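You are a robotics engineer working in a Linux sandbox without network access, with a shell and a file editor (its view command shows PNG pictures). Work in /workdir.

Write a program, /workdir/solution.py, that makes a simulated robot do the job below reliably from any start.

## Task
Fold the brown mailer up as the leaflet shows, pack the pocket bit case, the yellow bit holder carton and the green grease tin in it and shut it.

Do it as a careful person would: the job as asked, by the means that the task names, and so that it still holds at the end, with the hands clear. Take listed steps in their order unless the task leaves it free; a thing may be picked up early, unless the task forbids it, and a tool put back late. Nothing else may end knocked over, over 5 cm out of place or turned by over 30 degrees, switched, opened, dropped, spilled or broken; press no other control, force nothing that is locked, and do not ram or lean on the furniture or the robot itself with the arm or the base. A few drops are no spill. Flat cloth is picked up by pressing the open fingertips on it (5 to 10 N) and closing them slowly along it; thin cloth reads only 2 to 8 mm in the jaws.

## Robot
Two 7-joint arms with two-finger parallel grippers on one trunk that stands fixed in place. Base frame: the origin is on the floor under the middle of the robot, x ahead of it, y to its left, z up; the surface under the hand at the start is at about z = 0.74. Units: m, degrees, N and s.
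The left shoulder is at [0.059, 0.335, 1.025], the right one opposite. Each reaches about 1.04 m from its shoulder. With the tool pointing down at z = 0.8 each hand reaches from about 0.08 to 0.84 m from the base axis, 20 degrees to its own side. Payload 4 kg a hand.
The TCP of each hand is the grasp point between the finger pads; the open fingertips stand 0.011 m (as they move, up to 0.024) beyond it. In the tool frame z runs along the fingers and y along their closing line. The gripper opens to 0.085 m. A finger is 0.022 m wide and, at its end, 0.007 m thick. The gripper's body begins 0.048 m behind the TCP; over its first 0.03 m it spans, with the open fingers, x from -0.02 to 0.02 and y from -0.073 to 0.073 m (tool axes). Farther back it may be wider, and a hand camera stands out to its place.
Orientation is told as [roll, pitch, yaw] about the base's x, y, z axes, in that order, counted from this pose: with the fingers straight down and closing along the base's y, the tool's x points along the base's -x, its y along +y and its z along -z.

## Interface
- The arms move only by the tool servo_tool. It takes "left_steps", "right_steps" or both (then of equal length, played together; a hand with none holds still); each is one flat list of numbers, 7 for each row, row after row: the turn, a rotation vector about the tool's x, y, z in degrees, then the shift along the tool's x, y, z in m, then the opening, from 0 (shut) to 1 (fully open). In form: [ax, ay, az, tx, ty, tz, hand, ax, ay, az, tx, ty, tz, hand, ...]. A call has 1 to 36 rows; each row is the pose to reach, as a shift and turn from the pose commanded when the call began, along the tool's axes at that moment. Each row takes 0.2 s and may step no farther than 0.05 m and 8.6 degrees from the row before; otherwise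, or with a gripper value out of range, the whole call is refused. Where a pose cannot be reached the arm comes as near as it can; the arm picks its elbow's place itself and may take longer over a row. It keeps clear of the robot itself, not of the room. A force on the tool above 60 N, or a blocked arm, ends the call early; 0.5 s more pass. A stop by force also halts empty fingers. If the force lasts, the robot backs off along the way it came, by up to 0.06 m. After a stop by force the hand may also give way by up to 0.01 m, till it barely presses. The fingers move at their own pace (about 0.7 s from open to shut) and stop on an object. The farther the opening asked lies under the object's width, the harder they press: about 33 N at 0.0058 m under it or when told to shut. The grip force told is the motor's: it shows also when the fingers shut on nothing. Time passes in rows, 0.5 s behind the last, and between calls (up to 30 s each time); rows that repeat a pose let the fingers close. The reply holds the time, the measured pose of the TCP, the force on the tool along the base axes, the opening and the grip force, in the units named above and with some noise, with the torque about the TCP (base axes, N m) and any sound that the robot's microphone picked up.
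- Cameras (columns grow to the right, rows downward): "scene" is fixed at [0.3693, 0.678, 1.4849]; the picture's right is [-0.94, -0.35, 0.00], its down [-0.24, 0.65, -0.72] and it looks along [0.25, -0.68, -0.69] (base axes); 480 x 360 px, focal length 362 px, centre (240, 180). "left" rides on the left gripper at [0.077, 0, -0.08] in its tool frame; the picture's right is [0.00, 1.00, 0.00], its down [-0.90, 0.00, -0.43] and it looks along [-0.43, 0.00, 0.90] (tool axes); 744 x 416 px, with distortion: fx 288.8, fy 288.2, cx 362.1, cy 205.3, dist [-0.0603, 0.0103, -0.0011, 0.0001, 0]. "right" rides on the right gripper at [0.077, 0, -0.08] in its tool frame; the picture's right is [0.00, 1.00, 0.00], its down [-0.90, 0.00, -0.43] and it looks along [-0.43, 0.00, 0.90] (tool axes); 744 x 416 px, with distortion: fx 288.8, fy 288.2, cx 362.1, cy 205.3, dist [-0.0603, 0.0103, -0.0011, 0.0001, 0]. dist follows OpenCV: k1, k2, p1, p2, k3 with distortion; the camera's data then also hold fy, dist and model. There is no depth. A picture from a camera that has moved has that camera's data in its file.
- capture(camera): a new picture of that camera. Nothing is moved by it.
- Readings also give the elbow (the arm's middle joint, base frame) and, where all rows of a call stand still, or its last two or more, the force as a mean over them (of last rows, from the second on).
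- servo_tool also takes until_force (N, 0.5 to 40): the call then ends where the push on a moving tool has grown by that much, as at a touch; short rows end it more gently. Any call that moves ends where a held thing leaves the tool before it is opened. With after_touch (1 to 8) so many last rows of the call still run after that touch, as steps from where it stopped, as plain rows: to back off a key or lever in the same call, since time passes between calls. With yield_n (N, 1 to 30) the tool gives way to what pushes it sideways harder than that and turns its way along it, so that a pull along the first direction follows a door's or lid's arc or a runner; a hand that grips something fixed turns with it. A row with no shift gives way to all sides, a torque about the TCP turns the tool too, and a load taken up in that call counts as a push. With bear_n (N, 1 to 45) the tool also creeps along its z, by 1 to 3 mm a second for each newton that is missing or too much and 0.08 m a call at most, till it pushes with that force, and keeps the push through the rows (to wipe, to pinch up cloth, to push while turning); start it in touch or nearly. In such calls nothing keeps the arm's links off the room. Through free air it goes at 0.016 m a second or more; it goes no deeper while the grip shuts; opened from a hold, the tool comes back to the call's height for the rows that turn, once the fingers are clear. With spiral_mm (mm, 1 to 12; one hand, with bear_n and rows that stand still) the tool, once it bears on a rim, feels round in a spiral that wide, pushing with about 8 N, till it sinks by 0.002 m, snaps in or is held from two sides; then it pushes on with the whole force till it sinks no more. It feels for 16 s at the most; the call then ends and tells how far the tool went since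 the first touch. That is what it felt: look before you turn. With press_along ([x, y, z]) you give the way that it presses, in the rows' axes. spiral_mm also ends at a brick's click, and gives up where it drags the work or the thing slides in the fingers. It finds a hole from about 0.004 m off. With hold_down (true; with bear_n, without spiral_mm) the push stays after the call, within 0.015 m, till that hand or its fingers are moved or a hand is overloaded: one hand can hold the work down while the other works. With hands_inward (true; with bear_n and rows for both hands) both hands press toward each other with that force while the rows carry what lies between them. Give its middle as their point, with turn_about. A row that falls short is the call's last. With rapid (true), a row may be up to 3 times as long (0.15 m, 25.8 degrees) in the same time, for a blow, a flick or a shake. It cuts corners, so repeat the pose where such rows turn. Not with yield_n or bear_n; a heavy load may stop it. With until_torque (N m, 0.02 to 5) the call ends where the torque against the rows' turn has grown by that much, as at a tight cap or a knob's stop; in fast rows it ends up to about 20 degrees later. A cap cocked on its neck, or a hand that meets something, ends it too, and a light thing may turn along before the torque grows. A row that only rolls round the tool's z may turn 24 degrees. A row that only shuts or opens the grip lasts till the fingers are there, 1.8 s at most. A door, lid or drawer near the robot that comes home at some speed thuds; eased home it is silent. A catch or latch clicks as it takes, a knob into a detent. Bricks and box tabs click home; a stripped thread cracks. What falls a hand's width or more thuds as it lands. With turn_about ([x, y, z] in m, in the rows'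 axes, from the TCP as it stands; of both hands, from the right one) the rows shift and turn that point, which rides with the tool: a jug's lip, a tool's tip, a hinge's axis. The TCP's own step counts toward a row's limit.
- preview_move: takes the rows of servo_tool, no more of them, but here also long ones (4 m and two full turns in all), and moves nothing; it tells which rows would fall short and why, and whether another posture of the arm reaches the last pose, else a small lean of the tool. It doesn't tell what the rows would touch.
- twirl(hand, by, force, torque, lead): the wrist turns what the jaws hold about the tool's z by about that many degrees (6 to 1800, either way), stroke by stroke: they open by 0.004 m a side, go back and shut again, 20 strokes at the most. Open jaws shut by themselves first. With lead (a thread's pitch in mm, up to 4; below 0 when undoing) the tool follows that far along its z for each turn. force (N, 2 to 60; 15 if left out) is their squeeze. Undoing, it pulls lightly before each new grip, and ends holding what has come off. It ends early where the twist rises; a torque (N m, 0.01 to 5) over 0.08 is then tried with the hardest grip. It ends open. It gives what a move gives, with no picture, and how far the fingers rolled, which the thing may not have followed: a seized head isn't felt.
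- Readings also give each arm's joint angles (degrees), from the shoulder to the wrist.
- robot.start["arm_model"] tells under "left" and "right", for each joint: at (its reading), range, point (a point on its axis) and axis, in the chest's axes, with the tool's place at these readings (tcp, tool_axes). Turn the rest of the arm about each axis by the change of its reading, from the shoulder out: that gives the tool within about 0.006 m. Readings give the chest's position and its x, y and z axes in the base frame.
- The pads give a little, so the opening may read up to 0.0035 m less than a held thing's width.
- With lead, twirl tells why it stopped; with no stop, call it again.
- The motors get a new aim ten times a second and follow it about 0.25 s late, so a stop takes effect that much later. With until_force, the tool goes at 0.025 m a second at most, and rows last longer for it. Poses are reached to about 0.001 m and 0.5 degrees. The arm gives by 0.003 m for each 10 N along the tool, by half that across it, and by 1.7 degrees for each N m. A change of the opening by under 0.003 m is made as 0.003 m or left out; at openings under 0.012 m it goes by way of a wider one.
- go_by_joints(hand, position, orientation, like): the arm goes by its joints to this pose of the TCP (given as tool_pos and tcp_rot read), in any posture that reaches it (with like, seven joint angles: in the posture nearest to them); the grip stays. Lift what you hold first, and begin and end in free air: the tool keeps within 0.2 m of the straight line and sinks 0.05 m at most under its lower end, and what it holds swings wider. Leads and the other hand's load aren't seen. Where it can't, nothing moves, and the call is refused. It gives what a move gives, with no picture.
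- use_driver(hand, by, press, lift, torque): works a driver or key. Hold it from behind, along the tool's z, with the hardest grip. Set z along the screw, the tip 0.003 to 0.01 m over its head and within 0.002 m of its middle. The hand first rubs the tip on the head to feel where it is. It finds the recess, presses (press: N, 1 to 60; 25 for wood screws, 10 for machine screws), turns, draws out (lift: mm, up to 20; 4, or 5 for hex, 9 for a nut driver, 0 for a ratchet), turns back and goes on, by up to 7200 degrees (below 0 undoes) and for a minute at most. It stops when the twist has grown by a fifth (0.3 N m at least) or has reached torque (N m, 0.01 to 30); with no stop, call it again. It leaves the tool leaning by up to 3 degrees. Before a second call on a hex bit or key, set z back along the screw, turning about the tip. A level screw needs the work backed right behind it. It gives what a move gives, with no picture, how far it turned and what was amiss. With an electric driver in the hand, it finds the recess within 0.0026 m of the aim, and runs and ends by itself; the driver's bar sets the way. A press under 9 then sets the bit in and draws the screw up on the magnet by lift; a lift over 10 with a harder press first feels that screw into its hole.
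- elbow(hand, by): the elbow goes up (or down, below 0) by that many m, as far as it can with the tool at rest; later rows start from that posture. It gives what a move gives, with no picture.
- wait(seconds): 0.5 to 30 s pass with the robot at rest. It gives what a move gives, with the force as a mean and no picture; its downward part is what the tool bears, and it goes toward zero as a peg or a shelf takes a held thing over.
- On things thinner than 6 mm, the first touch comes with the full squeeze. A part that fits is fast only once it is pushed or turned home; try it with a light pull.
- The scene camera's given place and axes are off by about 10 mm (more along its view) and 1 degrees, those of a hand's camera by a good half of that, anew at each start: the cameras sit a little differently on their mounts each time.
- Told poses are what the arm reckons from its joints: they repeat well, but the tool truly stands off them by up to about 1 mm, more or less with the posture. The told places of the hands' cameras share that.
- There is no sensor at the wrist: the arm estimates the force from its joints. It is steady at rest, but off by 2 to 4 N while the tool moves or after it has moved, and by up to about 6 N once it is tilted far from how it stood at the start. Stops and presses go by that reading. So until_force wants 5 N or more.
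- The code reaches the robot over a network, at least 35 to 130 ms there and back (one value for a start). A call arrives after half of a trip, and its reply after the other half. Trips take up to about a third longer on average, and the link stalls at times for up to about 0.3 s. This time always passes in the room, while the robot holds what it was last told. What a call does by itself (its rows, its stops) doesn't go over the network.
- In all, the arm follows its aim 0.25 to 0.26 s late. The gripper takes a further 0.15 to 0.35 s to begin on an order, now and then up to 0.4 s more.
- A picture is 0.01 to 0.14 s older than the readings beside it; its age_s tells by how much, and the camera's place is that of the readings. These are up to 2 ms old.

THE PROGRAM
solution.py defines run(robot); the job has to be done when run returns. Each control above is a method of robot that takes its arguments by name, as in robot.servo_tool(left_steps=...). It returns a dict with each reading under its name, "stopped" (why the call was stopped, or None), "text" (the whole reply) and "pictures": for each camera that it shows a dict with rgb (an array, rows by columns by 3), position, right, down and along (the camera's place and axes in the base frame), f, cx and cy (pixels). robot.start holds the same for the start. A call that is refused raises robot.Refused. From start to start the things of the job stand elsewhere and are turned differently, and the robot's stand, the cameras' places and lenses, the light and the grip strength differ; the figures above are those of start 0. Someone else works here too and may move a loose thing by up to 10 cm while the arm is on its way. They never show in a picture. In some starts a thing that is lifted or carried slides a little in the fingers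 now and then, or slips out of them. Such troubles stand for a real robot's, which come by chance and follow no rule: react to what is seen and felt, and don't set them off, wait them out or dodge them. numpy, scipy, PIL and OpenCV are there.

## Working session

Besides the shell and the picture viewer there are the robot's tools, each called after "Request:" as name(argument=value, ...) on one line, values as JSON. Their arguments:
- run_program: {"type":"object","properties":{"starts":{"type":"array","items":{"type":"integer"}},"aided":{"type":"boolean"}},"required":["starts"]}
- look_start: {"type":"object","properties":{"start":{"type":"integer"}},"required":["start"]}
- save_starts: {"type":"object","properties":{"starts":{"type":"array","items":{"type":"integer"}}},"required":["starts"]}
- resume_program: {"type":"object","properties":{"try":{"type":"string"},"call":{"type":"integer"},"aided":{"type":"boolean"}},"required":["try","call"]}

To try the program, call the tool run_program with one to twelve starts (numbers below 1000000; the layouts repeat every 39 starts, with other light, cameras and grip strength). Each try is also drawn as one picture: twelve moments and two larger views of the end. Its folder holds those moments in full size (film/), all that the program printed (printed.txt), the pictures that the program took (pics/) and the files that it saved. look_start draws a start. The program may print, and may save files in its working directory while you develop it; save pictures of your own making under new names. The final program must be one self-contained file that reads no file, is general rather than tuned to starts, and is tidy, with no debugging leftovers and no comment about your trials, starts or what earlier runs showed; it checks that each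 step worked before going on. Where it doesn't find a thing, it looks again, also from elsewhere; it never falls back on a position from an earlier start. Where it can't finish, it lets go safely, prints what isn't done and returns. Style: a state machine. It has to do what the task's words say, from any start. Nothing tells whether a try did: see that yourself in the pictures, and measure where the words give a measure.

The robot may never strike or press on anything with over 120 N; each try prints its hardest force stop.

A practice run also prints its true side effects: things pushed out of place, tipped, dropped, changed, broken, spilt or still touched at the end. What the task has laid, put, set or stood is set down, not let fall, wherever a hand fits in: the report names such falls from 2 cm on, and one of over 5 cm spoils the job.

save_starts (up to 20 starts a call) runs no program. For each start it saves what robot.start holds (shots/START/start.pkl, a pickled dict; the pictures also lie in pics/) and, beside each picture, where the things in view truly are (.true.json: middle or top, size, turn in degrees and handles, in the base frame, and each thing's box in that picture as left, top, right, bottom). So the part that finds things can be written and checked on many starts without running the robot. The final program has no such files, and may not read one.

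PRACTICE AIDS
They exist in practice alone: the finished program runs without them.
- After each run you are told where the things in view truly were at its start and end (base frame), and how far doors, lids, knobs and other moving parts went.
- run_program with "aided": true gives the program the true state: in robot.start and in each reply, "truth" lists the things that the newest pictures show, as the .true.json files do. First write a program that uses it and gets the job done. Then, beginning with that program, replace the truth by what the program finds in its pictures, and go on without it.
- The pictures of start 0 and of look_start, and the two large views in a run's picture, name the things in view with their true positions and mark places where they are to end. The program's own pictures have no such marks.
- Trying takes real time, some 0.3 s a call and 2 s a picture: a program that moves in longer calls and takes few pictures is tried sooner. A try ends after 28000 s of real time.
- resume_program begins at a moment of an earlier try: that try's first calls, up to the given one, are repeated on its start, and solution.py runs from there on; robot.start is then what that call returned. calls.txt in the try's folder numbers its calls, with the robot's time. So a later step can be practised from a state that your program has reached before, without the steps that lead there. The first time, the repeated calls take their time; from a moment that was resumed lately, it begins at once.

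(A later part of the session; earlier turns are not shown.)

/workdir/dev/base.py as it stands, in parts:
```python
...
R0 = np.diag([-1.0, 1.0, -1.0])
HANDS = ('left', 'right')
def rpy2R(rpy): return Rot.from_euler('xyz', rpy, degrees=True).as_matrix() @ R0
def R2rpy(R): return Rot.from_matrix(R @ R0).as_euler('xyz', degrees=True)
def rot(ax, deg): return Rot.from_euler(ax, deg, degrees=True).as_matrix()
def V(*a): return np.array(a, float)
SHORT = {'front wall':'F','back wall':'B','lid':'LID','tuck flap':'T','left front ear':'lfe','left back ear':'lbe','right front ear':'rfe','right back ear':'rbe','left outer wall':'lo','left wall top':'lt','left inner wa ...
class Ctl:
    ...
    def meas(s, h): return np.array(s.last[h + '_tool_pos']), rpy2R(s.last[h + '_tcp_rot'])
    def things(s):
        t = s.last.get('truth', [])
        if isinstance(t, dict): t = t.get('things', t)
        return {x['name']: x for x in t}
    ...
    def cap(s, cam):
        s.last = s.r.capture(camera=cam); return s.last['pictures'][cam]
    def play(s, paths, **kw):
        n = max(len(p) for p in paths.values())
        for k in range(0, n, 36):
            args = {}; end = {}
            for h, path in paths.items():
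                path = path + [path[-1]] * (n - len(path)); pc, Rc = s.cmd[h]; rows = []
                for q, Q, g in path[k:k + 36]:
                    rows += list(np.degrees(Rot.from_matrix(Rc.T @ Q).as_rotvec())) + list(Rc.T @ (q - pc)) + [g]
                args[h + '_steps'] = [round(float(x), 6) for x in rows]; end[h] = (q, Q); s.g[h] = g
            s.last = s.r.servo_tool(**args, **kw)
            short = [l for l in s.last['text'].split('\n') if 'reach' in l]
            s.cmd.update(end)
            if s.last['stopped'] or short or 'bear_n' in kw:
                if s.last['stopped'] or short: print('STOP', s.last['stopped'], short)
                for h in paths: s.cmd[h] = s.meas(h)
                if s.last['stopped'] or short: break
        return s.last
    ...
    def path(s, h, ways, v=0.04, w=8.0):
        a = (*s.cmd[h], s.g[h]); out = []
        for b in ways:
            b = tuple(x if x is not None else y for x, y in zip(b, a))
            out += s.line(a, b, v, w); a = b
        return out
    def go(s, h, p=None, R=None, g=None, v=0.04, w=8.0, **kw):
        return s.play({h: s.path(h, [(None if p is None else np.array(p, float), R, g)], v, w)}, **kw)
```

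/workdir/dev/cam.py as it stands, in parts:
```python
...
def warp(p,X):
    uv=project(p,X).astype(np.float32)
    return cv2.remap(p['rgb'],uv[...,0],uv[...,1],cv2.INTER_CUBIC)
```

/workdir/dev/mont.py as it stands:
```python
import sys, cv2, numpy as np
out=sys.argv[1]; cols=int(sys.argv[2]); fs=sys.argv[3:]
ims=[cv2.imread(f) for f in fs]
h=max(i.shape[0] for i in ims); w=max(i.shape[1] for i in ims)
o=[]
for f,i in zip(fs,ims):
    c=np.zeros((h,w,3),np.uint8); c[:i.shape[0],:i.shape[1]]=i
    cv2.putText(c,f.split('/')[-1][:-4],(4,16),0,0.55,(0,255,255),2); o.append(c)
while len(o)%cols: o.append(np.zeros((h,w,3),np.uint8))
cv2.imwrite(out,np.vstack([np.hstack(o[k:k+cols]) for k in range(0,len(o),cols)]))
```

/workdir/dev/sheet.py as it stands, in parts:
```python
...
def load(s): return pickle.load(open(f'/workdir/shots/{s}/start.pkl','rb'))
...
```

```bash
cd /workdir; head -30 runs/005_start22/printed.txt; python3 dev/mont.py view/m.png 2 runs/005_start22/film/11*.png runs/005_start22/pics/0*scene.png; ls runs/005_start22/*
```

```text
 err right [ 0.6 -0.5  0.6] [-0.1  0.1  0. ] tip [50.4  0.7 40.6] 0.0
 err right [-1.  -0.2 -0.2] [ 0.1 -0.   0.2] tip [50.4 -1.  14.8] 0.0
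STOP stopped in row 11 (right hand): the force on the tool changed by as much as was asked; the commanded pose now lies on the row's line, as far along as the tool got []
t: 6.3
left_tool_pos: [0.5298, 0.1215, 1.0159]
left_tcp_rot: [0.0, 0.0, 0.1]
left_force: [-0.1, -0.4, -0.2]
left_ft_torque: [0.08, 0.05, 0.06]
left_width: 0.085
left_finger_force: 0.0
left_joint angles: [4.4, 33.8, -35.5, 71.8, 19.1, 80.2, 141.5]
left_elbow: [0.2911, 0.3188, 1.377]
right_tool_pos: [0.5242, -0.0667, 0.769]
right_tcp_rot: [-0.1, -30.0, 74.2]
right_force: [1.8, -2.1, 1.8]
right_ft_torque: [0.27, 0.32, 0.07]
right_width: 0.0
right_finger_force: 30.1
right_joint angles: [-24.5, 74.7, -72.8, 107.2, 83.3, 39.6, 173.5]
right_elbow: [0.4239, -0.507, 1.142]
right joints allow a turn about the tool's z of: [360.0, 0.0]
chest position: [0.0, -0.0, 1.0247]
chest axes: [[1.0, 0.0, 0.0], [0.0, 1.0, 0.0], [0.0, 0.0, 1.0]]
stopped in row 11 (right hand): the force on the tool changed by as much as was asked; the commanded pose now lies on the row's line, as far along as the tool got
 err right [0. 0. 0.] [0. 0. 0.] tip [50.   0.3  8.2] 0.0
t: 7.9
left_tool_pos: [0.5295, 0.1215, 1.0161]
left_tcp_rot: [0.0, 0.0, 0.1]
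left_force: [-0.3, -0.4, -0.2]
left_mean force: [-0.23, -0.46, -0.26]
runs/005_start22/calls.txt
runs/005_start22/film.png
runs/005_start22/printed.txt
runs/005_start22/solution.py

runs/005_start22/film:
00_0s.png
01_6s.png
02_6s.png
03_12s.png
04_12s.png
05_17s.png
06_17s.png
07_24s.png
08_24s.png
09_24s.png
10_24s.png
11_24s.png

runs/005_start22/pics:
000_left.json
000_left.png
000_right.json
000_right.png
000_scene.json
000_scene.png
014_scene.json
014_scene.png
```

View /workdir/view/m.png

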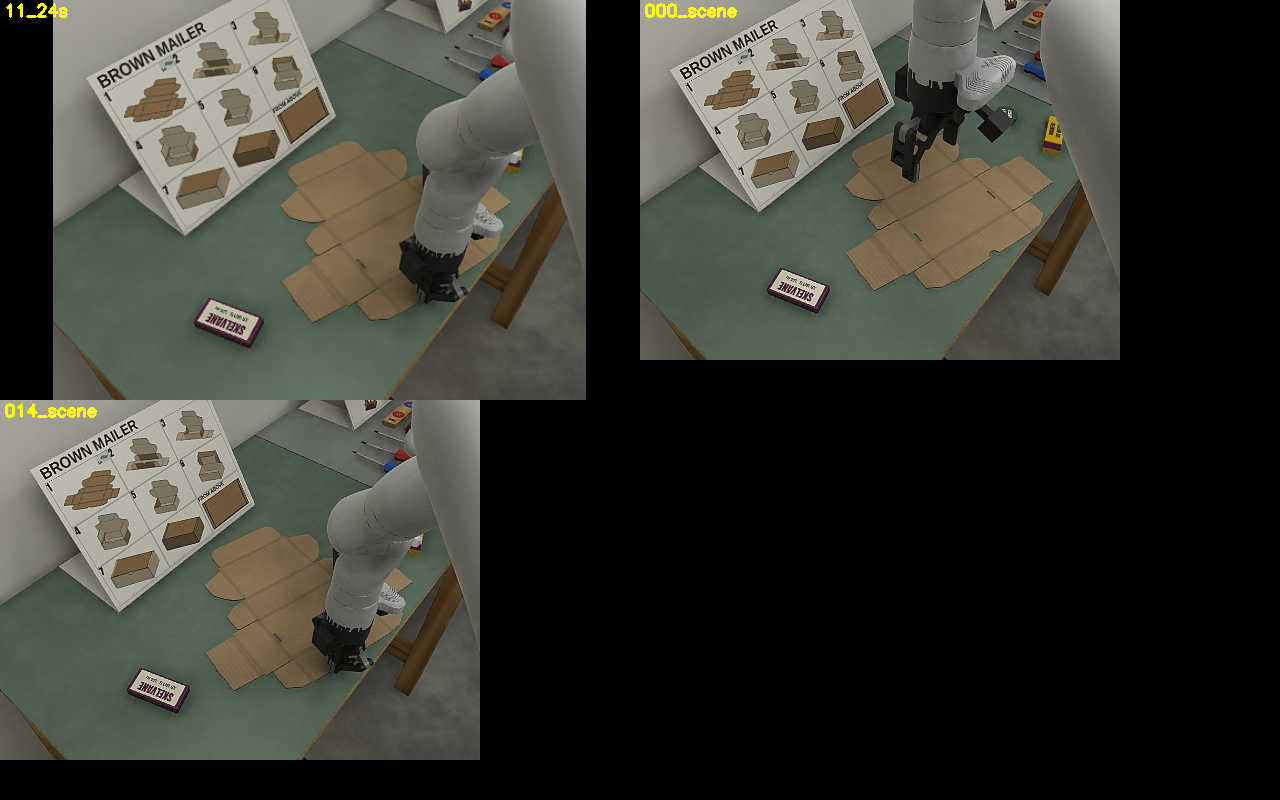

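```bash
cd /workdir; python3 - <<'E'
s=open('dev/base.py').read()
s=s.replace("s.last = s.r.capture(camera=cam); return s.last['pictures'][cam]","r = s.r.capture(camera=cam); s.last = {**s.last, **r}; return r['pictures'][cam]")
open('dev/base.py','w').write(s)
E
cat dev/base.py > solution.py; cat >> solution.py <<'E'
def run(robot):
    c = Ctl(robot); log = []
    # right camera looks along +y horizontally
    Rr = rpy2R([0, -50, 90])
    c.go('right', [0.55, -0.2, 0.93], Rr, 1.0)
    c.go('right', [0.55, -0.08, 0.93], Rr, 1.0)
    def shot():
        c.go('left'); p = c.cap('right'); p = {k: v for k, v in p.items()}; log.append((p, c.meas('left'), c.last['left_width']))
    for yaw, g in ((0, 0), (90, 0), (90, 1), (180, 0.5)):
        c.go('left', [0.55, 0.15, 0.9], rpy2R([0, 0, yaw]), g); c.go('left'); c.go('left'); shot()
        c.go('left', [0.55, -0.0, 0.895]); shot()
        c.go('left', [0.55, 0.15, 0.9])
    pickle.dump(log, open('log.pkl', 'wb'))
E
```

```text
(no output)
```

Request:
run_program(starts=[1])

```text
start 1: the program ran to its end; ended at 37 s after 38 calls; force stops 0; side effects: none; picture: runs/006_start1/film.png
truly, at the start (base frame, m): brown mailer middle [0.518, -0.03, 0.741], turned -65.0 degrees; pocket bit case middle [0.543, 0.299, 0.748], turned 88.0 degrees; brown mailer inside top [0.522, -0.029, 0.743], turned -65.0 degrees; yellow bit holder carton middle [0.51, -0.333, 0.748], turned -147.0 degrees; green grease tin middle [0.74, -0.332, 0.748], turned 51.0 degrees; brown mailer right front ear middle [0.495, -0.17, 0.741], turned to -0.0 degrees (shut 90.0, open 0.0); brown mailer right inner wall middle [0.598, -0.204, 0.741], turned to -0.0 degrees (shut 90.0, open 0.0); brown mailer right wall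 top middle [0.585, -0.176, 0.741], turned to -0.0 degrees (shut 90.0, open 0.0); brown mailer right outer wall middle [0.571, -0.146, 0.741], turned to -0.0 degrees (shut 90.0, open 0.0); brown mailer left outer wall middle [0.465, 0.086, 0.741], turned to -0.0 degrees (shut 90.0, open 0.0); brown mailer left wall top middle [0.452, 0.115, 0.741], turned to -0.0 degrees (shut 90.0, open 0.0); brown mailer left inner wall middle [0.439, 0.144, 0.741], turned to -0.0 degrees (shut 90.0, open 0.0); brown mailer left front ear middle [0.398, 0.044, 0.741], turned to -0.0 degrees (shut 90.0, open 0.0); brown mailer front wall middle [0.445, -0.063, 0.741], turned to 0.0 degrees (shut 90.0, open 0.0); brown mailer left back ear middle [0.541, 0.109, 0.741], turned to 0.0 degrees (shut 90.0, open 0.0); brown mailer right back ear middle [0.639, -0.104, 0.741], turned to 0.0 degrees (shut 90.0, open 0.0)
truly, at the end (base frame, m): brown mailer middle [0.518, -0.03, 0.741], turned -65.0 degrees; pocket bit case middle [0.543, 0.299, 0.748], turned 88.0 degrees; brown mailer inside top [0.522, -0.029, 0.743], turned -65.0 degrees; yellow bit holder carton middle [0.51, -0.333, 0.748], turned -147.0 degrees; green grease tin middle [0.74, -0.332, 0.748], turned 51.0 degrees; brown mailer left back ear middle [0.541, 0.109, 0.741], turned to 0.0 degrees (shut 90.0, open 0.0); brown mailer left lid wing middle [0.619, 0.134, 0.741], turned to 0.0 degrees (shut 90.0, open 0.0); brown mailer left wall top middle [0.452, 0.115, 0.741], turned to -0.0 degrees (shut 90.0, open 0.0); brown mailer left outer wall middle [0.465, 0.086, 0.741], turned to -0.0 degrees (shut 90.0, open 0.0); brown mailer left inner wall middle [0.439, 0.144, 0.741], turned to -0.0 degrees (shut 90.0, open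 0.0); brown mailer right front ear middle [0.495, -0.17, 0.741], turned to -0.0 degrees (shut 90.0, open 0.0); brown mailer back wall middle [0.592, 0.003, 0.741], turned to -0.0 degrees (shut 90.0, open 0.0); brown mailer right inner wall middle [0.598, -0.204, 0.741], turned to -0.0 degrees (shut 90.0, open 0.0); brown mailer right wall top middle [0.585, -0.176, 0.741], turned to -0.0 degrees (shut 90.0, open 0.0); brown mailer lid middle [0.663, 0.036, 0.741], turned to -0.0 degrees (shut 90.0, open 0.0); brown mailer right outer wall middle [0.571, -0.146, 0.741], turned to -0.0 degrees (shut 90.0, open 0.0)
truly, parts that move: brown mailer right front ear turns from 90 (shut) to 0 (open) degrees: -0 at the start, -0 to -0 on the way, -0 at the end; brown mailer right inner wall turns from 90 (shut) to 0 (open) degrees: -0 at the start, -0 to -0 on the way, -0 at the end; brown mailer right wall top turns from 90 (shut) to 0 (open) degrees: -0 at the start, -0 to -0 on the way, -0 at the end; brown mailer right outer wall turns from 90 (shut) to 0 (open) degrees: -0 at the start, -0 to -0 on the way, -0 at the end; brown mailer left outer wall turns from 90 (shut) to 0 (open) degrees: -0 at the start, -0 to -0 on the way, -0 at the end; brown mailer left wall top turns from 90 (shut) to 0 (open) degrees: -0 at the start, -0 to -0 on the way, -0 at the end; brown mailer left inner wall turns from 90 (shut) to 0 (open) degrees: -0 at the start, -0 to -0 on the way, -0 at the end; brown mailer left front ear turns from 90 (shut) to 0 (open) degrees: -0 at the start, -0 to -0 on the way, -0 at the end
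STOP None ['right hand out of reach, approached as far as the arm can: row 10 (row 10: joint 6, 7 at its end (1 is at the shoulder); short by 0.005 m and 4.0 degrees)']
STOP None ['right hand out of reach, approached as far as the arm can: row 1 (row 1: joint 6, 7 at its end (1 is at the shoulder); short by 0.034 m and 7.0 degrees)']
```

```bash
cd /workdir; P=runs/006_start1/pics; python3 dev/mont.py view/m.png 2 $(ls $P/*right.png | tail -8 | sed -n '1p;3p;5p;7p')
```

```text
(no output)
```

View /workdir/view/m.png

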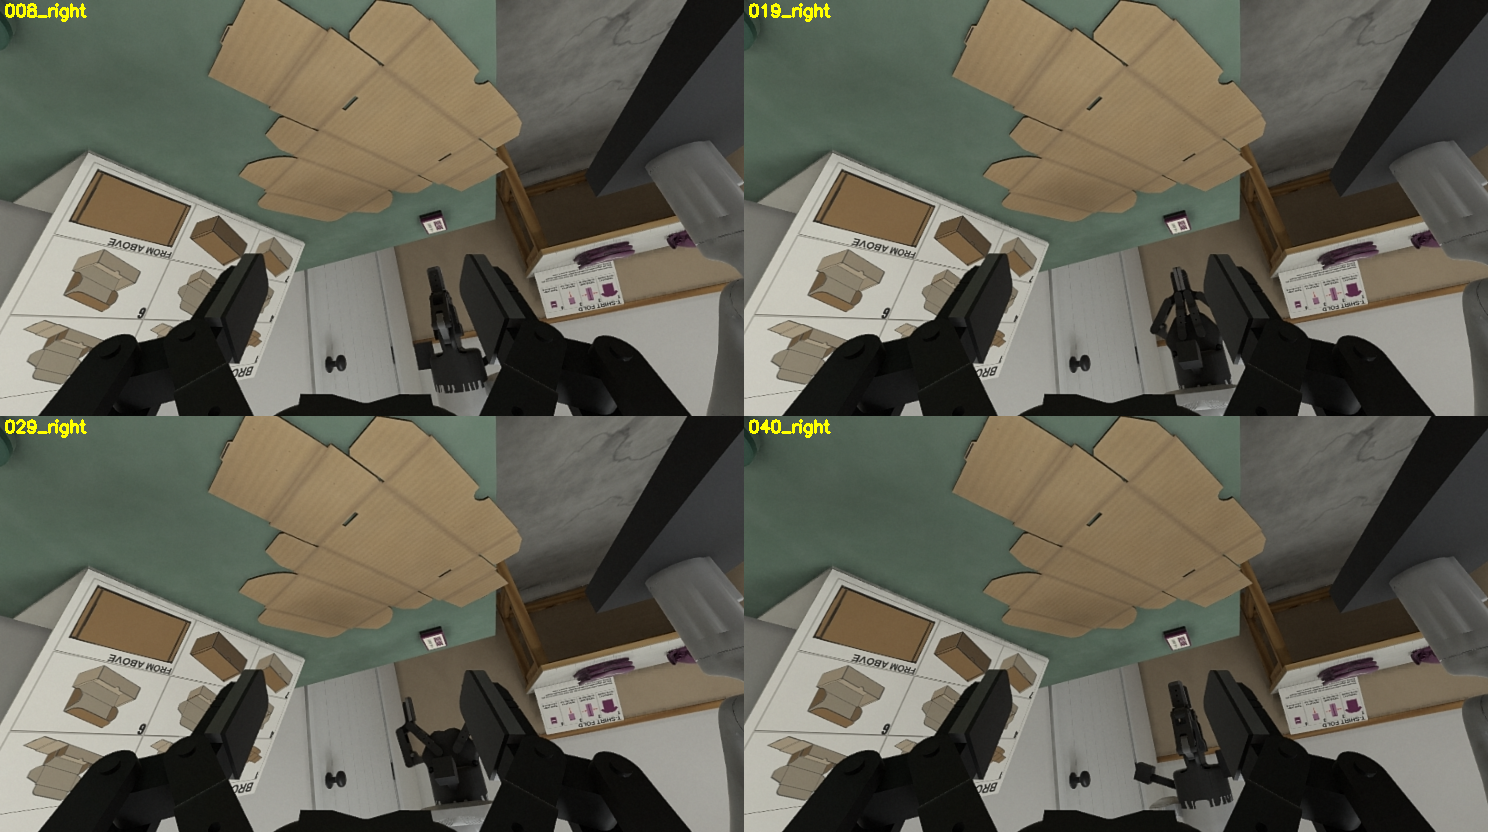

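```bash
cd /workdir; cat > dev/kin.py <<'E'
import numpy as np
from scipy.spatial.transform import Rotation as Rot
def _rod(a, t):
    K = np.array([[0, -a[2], a[1]], [a[2], 0, -a[0]], [-a[1], a[0], 0]])
    return np.eye(3) + np.sin(t) * K + (1 - np.cos(t)) * K @ K
class Kin:
    def __init__(s, start, h):
        m = start['arm_model'][h]; c = np.array(start['chest position'])
        s.at = np.array(m['at']); s.lim = np.array(m['range']); s.pt = np.array(m['point']) + c
        s.ax = np.array(m['axis']); s.ax /= np.linalg.norm(s.ax, axis=1)[:, None]
        s.tcp = np.array(m['tcp']) + c; s.R = np.array(m['tool_axes']).T
    def fk(s, q):
        R = np.eye(3); t = np.zeros(3); P = []; A = []
        for a, p, d in zip(s.ax, s.pt, np.radians(np.array(q) - s.at)):
            P.append(R @ p + t); A.append(R @ a)
            r = _rod(a, d); t = t + R @ (p - r @ p); R = R @ r
        return R @ s.tcp + t, R @ s.R, np.array(P), np.array(A)
    def ik(s, p, R, q, it=60, centre=0.0, margin=0.0):
        q = np.array(q, float)
        mid = s.lim.mean(1); half = (s.lim[:, 1] - s.lim[:, 0]) / 2
        for _ in range(it):
            x, X, P, A = s.fk(q)
            e = np.r_[p - x, 0.3 * Rot.from_matrix(R @ X.T).as_rotvec()]
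            if np.linalg.norm(e) < 2e-4 and not centre: break
            J = np.vstack([np.cross(A, x - P).T, 0.3 * A.T])
            Ji = J.T @ np.linalg.inv(J @ J.T + 1e-4 * np.eye(6))
            u = (q - mid) / half
            dq = Ji @ e - centre * (np.eye(7) - Ji @ J) @ (u ** 7)
            q = np.clip(q + np.degrees(dq * min(1, 0.3 / max(np.abs(dq).max(), 1e-9))), s.lim[:, 0] + margin, s.lim[:, 1] - margin)
        x, X, P, A = s.fk(q)
        return q, np.linalg.norm(np.r_[p - x, 0.3 * Rot.from_matrix(R @ X.T).as_rotvec()])
E
python3 - <<'E'
import sys,pickle; sys.path.insert(0,'dev')
from kin import *; from base import *
st=pickle.load(open('shots/22/start.pkl','rb'))
K={h:Kin(st,h) for h in HANDS}
x,X,P,A=K['right'].fk([-24.5, 74.7, -72.8, 107.2, 83.3, 39.6, 173.5]); print(x,R2rpy(X),P[3])
for h in HANDS:
    x,X,P,A=K[h].fk([0,0,0,0,0,0,0]); print(h,x.round(4),X.round(2),P.round(4),A.round(2),sep='\n')
E
```

```text
[ 0.52443437 -0.06685031  0.76932404] [ -0.16402159 -30.01892345  74.22175995] [ 0.42370055 -0.5065829   1.14162993]
left
[0.0598 0.3287 2.0693]
[[-1. -0. -0.]
 [ 0. -1.  0.]
 [-0.  0.  1.]]
[[0.06   0.33   0.8963]
 [0.06   0.3354 1.0247]
 [0.06   0.3418 1.2351]
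 [0.06   0.3354 1.4455]
 [0.06   0.329  1.6539]
 [0.0599 0.3288 1.7598]
 [0.0599 0.3287 1.9273]]
[[ 0.  0. -1.]
 [ 0.  1.  0.]
 [-0. -0.  1.]
 [ 0.  1.  0.]
 [-0. -0.  1.]
 [ 0.  1. -0.]
 [-0.  0.  1.]]
right
[ 0.0599 -0.3285  2.0693]
[[-1.  0.  0.]
 [-0. -1.  0.]
 [ 0.  0.  1.]]
[[ 0.06   -0.33    0.8963]
 [ 0.06   -0.3354  1.0247]
 [ 0.06   -0.3418  1.2351]
 [ 0.06   -0.3353  1.4454]
 [ 0.0599 -0.3289  1.6539]
 [ 0.06   -0.3287  1.7598]
 [ 0.06   -0.3286  1.9272]]
[[ 0.  0.  1.]
 [-0.  1.  0.]
 [ 0. -0. -1.]
 [-0.  1. -0.]
 [-0. -0. -1.]
 [-0.  1. -0.]
 [-0. -0. -1.]]
```

```bash
cd /workdir; cat >> dev/base.py <<'E'
class Ex(Ctl):
    """experiment helpers in the mailer frame (mm)"""
    def frame(s, O=None, yaw=None):
        if O is None:
            m = s.things()['brown mailer']; O = m['centre']; yaw = m['yaw']
        s.O = V(O[0], O[1], 0.74); s.M = rot('z', yaw)
    def P(s, x, y, z): return s.O + s.M @ V(x, y, z) / 1000
    def T(s, yaw, tx=0, ty=0):
        """yaw as the robot's yaw for a mailer at -90; wrist leans toward +X by tx, toward +Y by ty"""
        return s.M @ rot('y', tx) @ rot('x', -ty) @ rot('z', yaw + 90) @ R0
    def tip(s, xyz, R): return s.P(*xyz) - R[:, 2] * 0.024
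    def to(s, h, xyz, R=None, g=None, **kw):
        R = s.cmd[h][1] if R is None else R
        return s.go(h, s.tip(xyz, R), R, g, **kw)
    def at(s, h):
        p, R = s.meas(h); return s.M.T @ (p + R[:, 2] * 0.024 - s.O) * 1000
    def st(s, h, tag=''):
        th = s.things(); m = th.get('brown mailer')
        a = ' '.join(f"{v}={th['brown mailer '+k]['now']:.0f}" for k, v in SHORT.items() if 'brown mailer ' + k in th and abs(th['brown mailer '+k]['now'])>0.6)
        mm = f"m={(s.M.T @ (V(*m['centre']) - s.O) * 1000).round(0)} {m['yaw']:.0f} {m['tilt']}" if m else ''
        print(tag, h[0], 'tip', s.at(h).round(1), 'F', (s.M.T @ V(*s.last[h + '_force'])).round(1), mm, a)
    def hold(s, h, n=15):
        R = s.cmd[h][1]
        return s.play({h: [(*s.cmd[h], s.g[h])] * 6}, bear_n=n, hold_down=True, press_along=list(map(float, R.T @ V(0, 0, -1))))
E
sed -i "s/print('STOP', s.last\['stopped'\], short)/print('STOP', str(s.last['stopped'])[:70], short)/" dev/base.py
cat dev/base.py > solution.py; cat >> solution.py <<'E'
def run(robot):
    c = Ex(robot); c.frame(); T = c.T
    c.to('right', (50, 0, 150), T(-120, 0), 0.0)
    c.to('right', (50, 0, 40), T(-180, 30), 0.0)
    c.to('right', (50, 0, 9))
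    c.hold('right'); c.st('right')
    c.to('left', (-50, -122, 100), T(90), 0.0)
    c.to('left', (-50, -122, 8))
    c.to('left', (-50, -122, 0.3), v=0.002); c.st('left')
    for y in (-118, -116, -115, -114):
        c.to('left', (-50, y, 0.3), v=0.001); c.st('left', y)
    c.cap('right')
    for a in (5, 10, 20, 30, 45):
        c.to('left', (-50, -114 + 57.5 * (1 - np.cos(np.radians(a))), 57.5 * np.sin(np.radians(a))), v=0.003); c.st('left', a)
    c.cap('right'); c.st('left', 'cap')
    c.to('left', (-50, -130, 50)); c.st('left', 'away')
    c.cap('right'); c.st('left', 'cap')
E
```

```text
(no output)
```

Request:
run_program(starts=[22], aided=true)

```text
start 22: the program ran to its end; ended at 26 s after 20 calls; force stops 0; side effects: mailer is still touched; picture: runs/007_start22/film.png
truly, at the start (base frame, m): brown mailer middle [0.541, -0.007, 0.741], turned -106.0 degrees; pocket bit case middle [0.654, 0.299, 0.748], turned 17.0 degrees; brown mailer inside top [0.545, -0.008, 0.743], turned -106.0 degrees; yellow bit holder carton middle [0.497, -0.328, 0.748], turned -71.0 degrees; green grease tin middle [0.611, -0.317, 0.748], turned -60.0 degrees; brown mailer left front ear middle [0.497, 0.127, 0.741], turned to -0.0 degrees (shut 90.0, open 0.0); brown mailer left outer wall middle [0.576, 0.115, 0.741], turned to -0.0 degrees (shut 90.0, open 0.0); brown mailer left wall top middle [0.585, 0.146, 0.741], turned to -0.0 degrees (shut 90.0, open 0.0); brown mailer left inner wall middle [0.593, 0.177, 0.741], turned to -0.0 degrees (shut 90.0, open 0.0); brown mailer left back ear middle [0.649, 0.084, 0.741], turned to 0.0 degrees (shut 90.0, open 0.0); brown mailer front wall middle [0.464, 0.015, 0.741], turned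 to 0.0 degrees (shut 90.0, open 0.0); brown mailer back wall middle [0.619, -0.029, 0.741], turned to -0.0 degrees (shut 90.0, open 0.0); brown mailer left lid wing middle [0.724, 0.053, 0.741], turned to 0.0 degrees (shut 90.0, open 0.0); brown mailer right inner wall middle [0.489, -0.191, 0.741], turned to -0.0 degrees (shut 90.0, open 0.0); brown mailer right wall top middle [0.497, -0.161, 0.741], turned to -0.0 degrees (shut 90.0, open 0.0); brown mailer lid middle [0.694, -0.051, 0.741], turned to -0.0 degrees (shut 90.0, open 0.0)
truly, at the end (base frame, m): brown mailer middle [0.541, -0.007, 0.741], turned -106.0 degrees; pocket bit case middle [0.654, 0.299, 0.748], turned 17.0 degrees; brown mailer inside top [0.545, -0.008, 0.743], turned -106.0 degrees; yellow bit holder carton middle [0.497, -0.328, 0.748], turned -71.0 degrees; green grease tin middle [0.611, -0.317, 0.748], turned -60.0 degrees; brown mailer right outer wall middle [0.506, -0.13, 0.741], turned to 0.0 degrees (shut 90.0, open 0.0); brown mailer right back ear middle [0.585, -0.142, 0.742], turned to 0.0 degrees (shut 90.0, open 0.0); brown mailer right front ear middle [0.433, -0.098, 0.742], turned to 0.0 degrees (shut 90.0, open 0.0); brown mailer right wall top middle [0.498, -0.161, 0.742], turned to -0.0 degrees (shut 90.0, open 0.0); brown mailer front wall middle [0.464, 0.015, 0.741], turned to 0.0 degrees (shut 90.0, open 0.0); brown mailer back wall middle [0.619, -0.029, 0.741], turned to 0.0 degrees (shut 90.0, open 0.0); brown mailer left front ear middle [0.497, 0.127, 0.742], turned to 0.0 degrees (shut 90.0, open 0.0); brown mailer right inner wall middle [0.489, -0.191, 0.742], turned to -0.0 degrees (shut 90.0, open 0.0); brown mailer right lid wing middle [0.665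, -0.155, 0.742], turned to 0.0 degrees (shut 90.0, open 0.0); brown mailer left outer wall middle [0.576, 0.116, 0.741], turned to 0.0 degrees (shut 90.0, open 0.0); brown mailer lid middle [0.695, -0.051, 0.741], turned to -0.0 degrees (shut 90.0, open 0.0)
truly, parts that move: brown mailer left front ear turns from 90 (shut) to 0 (open) degrees: -0 at the start, -0 to -0 on the way, 0 at the end; brown mailer left outer wall turns from 90 (shut) to 0 (open) degrees: -0 at the start, -0 to -0 on the way, 0 at the end; brown mailer left wall top turns from 90 (shut) to 0 (open) degrees: -0 at the start, -0 to -0 on the way, -0 at the end; brown mailer left inner wall turns from 90 (shut) to 0 (open) degrees: -0 at the start, -0 to -0 on the way, -0 at the end; brown mailer left back ear turns from 90 (shut) to 0 (open) degrees: 0 at the start, 0 to 0 on the way, 0 at the end; brown mailer front wall turns from 90 (shut) to 0 (open) degrees: 0 at the start, 0 to 0 on the way, 0 at the end; brown mailer back wall turns from 90 (shut) to 0 (open) degrees: -0 at the start, -0 to -0 on the way, 0 at the end; brown mailer left lid wing turns from 90 (shut) to 0 (open) degrees: 0 at the start, 0 to 0 on the way, 0 at the end
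 r tip [50.   0.1  3.6] F [ 5.6 -0.3 14.5] m=[0. 0. 1.] -106 0 
 l tip [-4.940e+01 -1.221e+02 -1.000e-01] F [-1.8  0.2 -0.3] m=[0. 0. 1.] -106 0 
-118 l tip [ -50.1 -118.1    1. ] F [-1.2 -0.4  0.2] m=[0. 0. 1.] -106 0 
-116 l tip [-4.980e+01 -1.163e+02  1.000e-01] F [-1.2 -0.3 -0.2] m=[0. 0. 1.] -106 0 
-115 l tip [ -49.6 -115.3    0.4] F [-0.5 -1.5  0.1] m=[0. 0. 1.] -106 0 
-114 l tip [ -49.6 -114.3    1.3] F [-0.6 -1.9  3. ] m=[0. 0. 1.] -106 0 
5 l tip [ -49.1 -113.9    4.4] F [-0.6 -0.1  0.4] m=[0. 0. 1.] -106 0 
10 l tip [ -49.5 -112.4    9.8] F [-0.1 -0.5  0.3] m=[0. 0. 1.] -106 0 
20 l tip [ -49.8 -110.    19.9] F [-0.1 -0.   0.2] m=[0. 0. 1.] -106 0 
30 l tip [ -50.  -106.7   28.9] F [ 0.1 -0.1 -0.2] m=[0. 0. 1.] -106 0 
45 l tip [-50.1 -97.4  40.9] F [-0.2  0.5  0.1] m=[0. 0. 1.] -106 0 
cap l tip [-50.1 -97.4  40.9] F [-0.2  0.5  0.1] m=[0. 0. 1.] -106 0 
away l tip [ -49.8 -130.7   49.9] F [ 0.8  0.6 -2.2] m=[0. 0. 1.] -106 0 
cap l tip [ -49.8 -130.7   49.9] F [ 0.8  0.6 -2.2] m=[0. 0. 1.] -106 0
```

```bash
cd /workdir; cat dev/base.py > solution.py; cat >> solution.py <<'E'
def run(robot):
    c = Ex(robot); c.frame(V(0.55, 0.25), -90); T = c.T
    c.to('right', (450, 0, 250))
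    for g in (0.0, 1.0):
        for tx, ty in ((0, 0), (-10, 0), (-20, 0), (-30, 0), (-45, 0), (-60, 0), (0, -20), (0, -45)):
            if g and ty: continue
            R = T(0, tx, ty)
            z = (12 if g == 0 else 4 + 50 * np.sin(np.radians(abs(tx))))
            if g: z -= 10 * np.cos(np.radians(tx))
            c.to('left', (0, 0, z + 20), R, g); c.go('left'); c.go('left'); c.to('left', (0, 0, z))
            c.to('left', (0, 0, z - 20), v=0.0006, until_force=6)
            p, R = c.meas('left')
            print(g, tx, ty, 'tcp z', round((p[2] - 0.74) * 1000, 1), c.last['left_tcp_rot'], c.last['left_force'], c.last['left_width'])
            c.to('left', (0, 0, z + 20))
    # views of the left hand
    c.to('left', (0, 0, 200), T(0), 0.0)
    Rr = rpy2R([50, 0, 0]) 
    c.go('right', [0.55, -0.05, 0.92], Rr, 1.0)
    pic = c.cap('right'); log = []
    for yaw, g in ((0, 0), (90, 0), (90, 1), (180, 0.5)):
        tipp = pic['position'] + 0.19 * pic['along'] - 0.06 * pic['down']
        R = rpy2R([-20, 0, 0]) @ rot('z', -yaw)
        c.go('left', tipp + V(0, 0.1, 0.03), R, g); c.go('left', tipp); c.go('left')
        log.append((c.cap('right'), c.meas('left'), c.last['left_width']))
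        c.go('left', tipp + V(0, 0.1, 0.03), R, g)
    pickle.dump(log, open('log.pkl', 'wb'))
E
P=runs/007_start22/pics; python3 dev/mont.py view/m.png 2 $(ls $P/*right.png | tail -3)
```

```text
(no output)
```

Request:
run_program(starts=[31], aided=true)

```text
start 31: the program ran to its end; ended at 148 s after 108 calls; force stops 0; side effects: none; picture: runs/008_start31/film.png
truly, at the start (base frame, m): brown mailer middle [0.616, 0.098, 0.741], turned -73.0 degrees; pocket bit case middle [0.568, 0.466, 0.748], turned -94.0 degrees; brown mailer inside top [0.619, 0.1, 0.743], turned -73.0 degrees; yellow bit holder carton middle [0.74, -0.226, 0.748], turned -27.0 degrees; green grease tin middle [0.804, -0.071, 0.748], turned 131.0 degrees; brown mailer left front ear middle [0.505, 0.187, 0.741], turned to -0.0 degrees (shut 90.0, open 0.0); brown mailer left inner wall middle [0.559, 0.281, 0.741], turned to -0.0 degrees (shut 90.0, open 0.0); brown mailer left wall top middle [0.568, 0.251, 0.741], turned to -0.0 degrees (shut 90.0, open 0.0); brown mailer left outer wall middle [0.578, 0.22, 0.741], turned to -0.0 degrees (shut 90.0, open 0.0); brown mailer right front ear middle [0.575, -0.037, 0.741], turned to -0.0 degrees (shut 90.0, open 0.0); brown mailer left back ear middle [0.656, 0.234, 0.741], turned to 0.0 degrees (shut 90.0, open 0.0); brown mailer right inner wall middle [0.672, -0.084, 0.741], turned to -0.0 degrees (shut 90.0, open 0.0); brown mailer right wall top middle [0.663, -0.054, 0.741], turned to -0.0 degrees (shut 90.0, open 0.0); orange stubby screwdriver middle [0.579, -0.405, 0.753], turned 7.0 degrees; brown mailer front wall middle [0.539, 0.075, 0.741], turned to 0.0 degrees (shut 90.0, open 0.0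); brown mailer right outer wall middle [0.653, -0.023, 0.741], turned to -0.0 degrees (shut 90.0, open 0.0)
truly, at the end (base frame, m): brown mailer middle [0.617, 0.091, 0.742], turned -72.0 degrees; pocket bit case middle [0.568, 0.466, 0.748], turned -94.0 degrees; brown mailer inside top [0.621, 0.093, 0.743], turned -72.0 degrees; yellow bit holder carton middle [0.74, -0.226, 0.748], turned -27.0 degrees; green grease tin middle [0.804, -0.071, 0.748], turned 131.0 degrees; brown mailer left front ear middle [0.506, 0.179, 0.742], turned to 0.0 degrees (shut 90.0, open 0.0); brown mailer front wall middle [0.541, 0.067, 0.742], turned to 0.0 degrees (shut 90.0, open 0.0); brown mailer left outer wall middle [0.578, 0.213, 0.742], turned to 0.0 degrees (shut 90.0, open 0.0); brown mailer right front ear middle [0.579, -0.045, 0.742], turned to 0.0 degrees (shut 90.0, open 0.0); brown mailer left wall top middle [0.568, 0.243, 0.742], turned to -0.0 degrees (shut 90.0, open 0.0); brown mailer left inner wall middle [0.558, 0.273, 0.742], turned to 0.0 degrees (shut 90.0, open 0.0); brown mailer right outer wall middle [0.657, -0.03, 0.742], turned to 0.0 degrees (shut 90.0, open 0.0); brown mailer right wall top middle [0.667, -0.061, 0.742], turned to -0.0 degrees (shut 90.0, open 0.0); brown mailer right inner wall middle [0.677, -0.09, 0.742], turned to -0.0 degrees (shut 90.0, open 0.0); brown mailer left back ear middle [0.656, 0.228, 0.742], turned to 0.0 degrees (shut 90.0, open 0.0); brown mailer back wall middle [0.694, 0.116, 0.742], turned to -0.0 degrees (shut 90.0, open 0.0)
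truly, parts that move: brown mailer left front ear turns from 90 (shut) to 0 (open) degrees: -0 at the start, -0 to -0 on the way, 0 at the end; brown mailer left inner wall turns from 90 (shut) to 0 (open) degrees: -0 at the start, -0 to -0 on the way, 0 at the end; brown mailer left wall top turns from 90 (shut) to 0 (open) degrees: -0 at the start, -0 to -0 on the way, -0 at the end; brown mailer left outer wall turns from 90 (shut) to 0 (open) degrees: -0 at the start, -0 to -0 on the way, 0 at the end; brown mailer right front ear turns from 90 (shut) to 0 (open) degrees: -0 at the start, -0 to -0 on the way, 0 at the end; brown mailer left back ear turns from 90 (shut) to 0 (open) degrees: 0 at the start, 0 to 0 on the way, 0 at the end; brown mailer right inner wall turns from 90 (shut) to 0 (open) degrees: -0 at the start, -0 to -0 on the way, -0 at the end; brown mailer right wall top turns from 90 (shut) to 0 (open) degrees: -0 at the start, -0 to -0 on the way, -0 at the end
STOP stopped in row 22 (left hand): the force on the tool changed by as muc []
0.0 0 0 tcp z 26.8 [-0.1, 0.1, 0.2] [0.0, 1.2, 1.9] 0.0
STOP stopped in row 21 (left hand): the force on the tool changed by as muc []
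0.0 -10 0 tcp z 27.2 [-9.9, -0.1, -0.1] [1.6, 0.2, 1.4] 0.0
STOP stopped in row 19 (left hand): the force on the tool changed by as muc []
0.0 -20 0 tcp z 26.7 [-19.8, -0.2, 0.1] [1.0, -0.9, 2.0] 0.0
STOP stopped in row 16 (left hand): the force on the tool changed by as muc []
0.0 -30 0 tcp z 25.8 [-30.0, 0.0, 0.0] [0.3, 0.2, 2.8] 0.0
STOP stopped in row 16 (left hand): the force on the tool changed by as muc []
0.0 -45 0 tcp z 23.2 [-45.1, 0.2, -0.2] [1.2, 0.7, 1.7] 0.0
STOP stopped in row 10 (left hand): the force on the tool changed by as muc []
0.0 -60 0 tcp z 21.8 [-59.6, 0.2, -0.1] [0.2, -0.4, 1.1] 0.0
STOP stopped in row 15 (left hand): the force on the tool changed by as muc []
0.0 0 -20 tcp z 29.2 [-0.6, -20.2, 0.2] [0.1, 0.0, 0.1] 0.0
STOP stopped in row 8 (left hand): the force on the tool changed by as much []
0.0 0 -45 tcp z 27.5 [0.1, -45.0, 0.1] [0.6, 1.3, 0.2] 0.0
STOP stopped in row 13 (left hand): the force on the tool changed by as muc []
1.0 0 0 tcp z 13.8 [0.0, 0.0, -0.1] [-0.6, -0.6, 3.8] 0.0853
STOP stopped in row 19 (left hand): the force on the tool changed by as muc []
1.0 -10 0 tcp z 20.7 [-9.6, -0.2, 0.3] [-0.1, -0.9, 3.6] 0.0856
STOP stopped in row 14 (left hand): the force on the tool changed by as muc []
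1.0 -20 0 tcp z 28.7 [-19.9, 0.2, -0.2] [-0.1, -0.5, 1.1] 0.0853
STOP stopped in row 26 (left hand): the force on the tool changed by as muc []
1.0 -30 0 tcp z 30.1 [-30.2, -0.1, 0.1] [1.1, 0.2, 1.7] 0.0861
STOP stopped in row 18 (left hand): the force on the tool changed by as muc []
1.0 -45 0 tcp z 41.7 [-44.7, 0.0, -0.3] [0.3, -0.3, 3.0] 0.0856
STOP stopped in row 14 (left hand): the force on the tool changed by as muc []
1.0 -60 0 tcp z 48.7 [-60.4, 0.2, 0.1] [-0.4, -1.2, 2.6] 0.0856
```

```bash
cd /workdir; python3 - <<'E'
import sys,pickle; sys.path.insert(0,'dev')
from cam import *
log=pickle.load(open('runs/008_start31/log.pkl','rb'))
S=3.2; out=[]
for (pic,(p,R),w),ax in zip(log,(0,1,1,0)):
    aa,zz=np.meshgrid(np.arange(-110,110,1/S),np.arange(-150,35,1/S))
    X=p+aa[...,None]*R[:,ax]/1000+zz[...,None]*R[:,2]/1000
    im=warp(pic,X)[:,:,::-1].astype(float); im=(255*(im/255)**0.55).astype(np.uint8).copy()
    for a in range(-100,110,20):
        cv2.putText(im,str(a),(int((a+110)*S)-10,im.shape[0]-4),0,0.4,(0,0,255),1)
        for z in range(-140,35,20): cv2.circle(im,(int((a+110)*S),int((z+150)*S)),1,(0,255,255),-1)
    for z in range(-140,35,20): cv2.putText(im,str(z),(2,int((z+150)*S)+4),0,0.4,(0,0,255),1)
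    out.append(im); print(R.T@(pic['position']-p),w)
cv2.imwrite('view/m.png',np.vstack([np.hstack(out[:2]),np.hstack(out[2:])]))
E
```

```text
[ 0.02810592 -0.18567809 -0.06705957] 0.0
[ 0.18531776  0.02769914 -0.06797164] 0.0
[ 0.18503964  0.02748402 -0.0664772 ] 0.0853
[-0.02777795  0.18536964 -0.06738556] 0.0429
```

View /workdir/view/m.png

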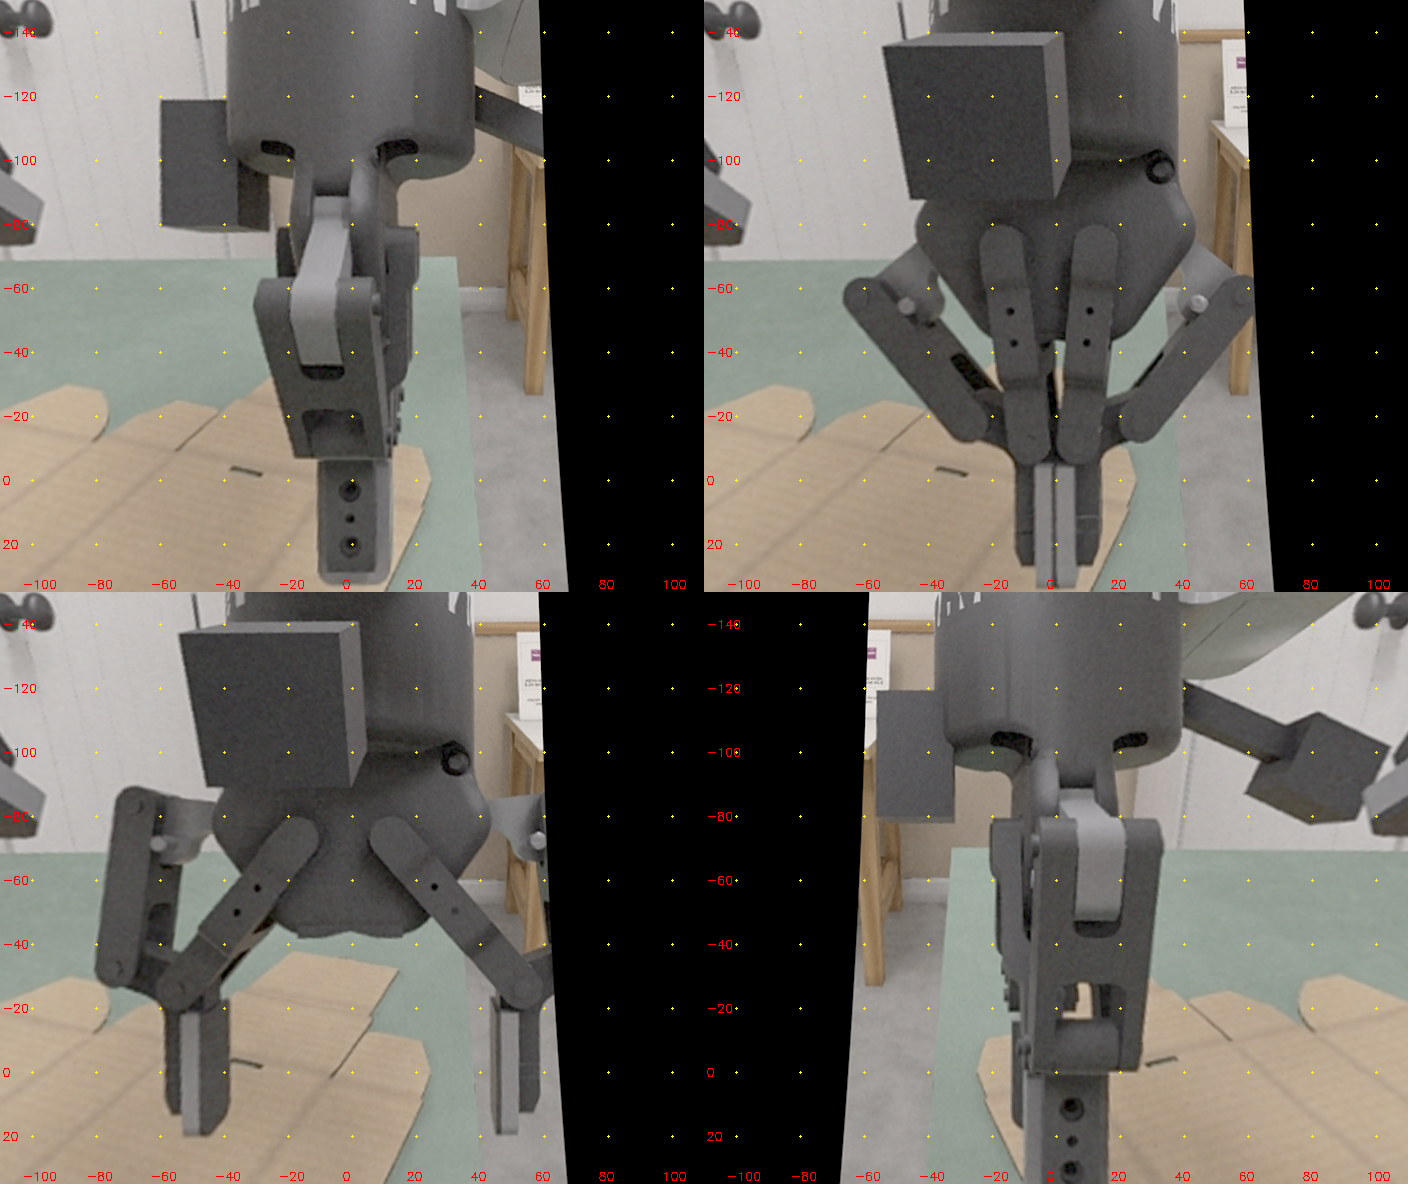

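```bash
cd /workdir
cat dev/base.py > solution.py; cat >> solution.py <<'E'
def run(robot):
    c = Ex(robot); c.frame(); T = c.T
    c.to('right', (50, 0, 150), T(-120, 0), 0.0)
    c.to('right', (50, 0, 40), T(-180, 30), 0.0)
    c.to('right', (50, 0, 9))
    c.hold('right'); c.st('right')
    c.to('left', (-50, -126, 100), T(0), 0.0)
    c.to('left', (-50, -126, 8))
    c.to('left', (-50, -126, 0.3), v=0.002); c.st('left')
    for y in (-122, -120, -119, -118):
        c.to('left', (-50, y, 0.3), v=0.001); c.st('left', y)
    c.cap('right')
    for a in (5, 10, 20, 30, 45):
        c.to('left', (-50, -118 + 57.5 * (1 - np.cos(np.radians(a))), 57.5 * np.sin(np.radians(a))), v=0.003); c.st('left', a)
    c.cap('right'); c.st('left', 'cap')
    c.to('left', (-50, -130, 50)); c.st('left', 'away')
    c.cap('right'); c.st('left', 'cap')
E
```

```text
(no output)
```

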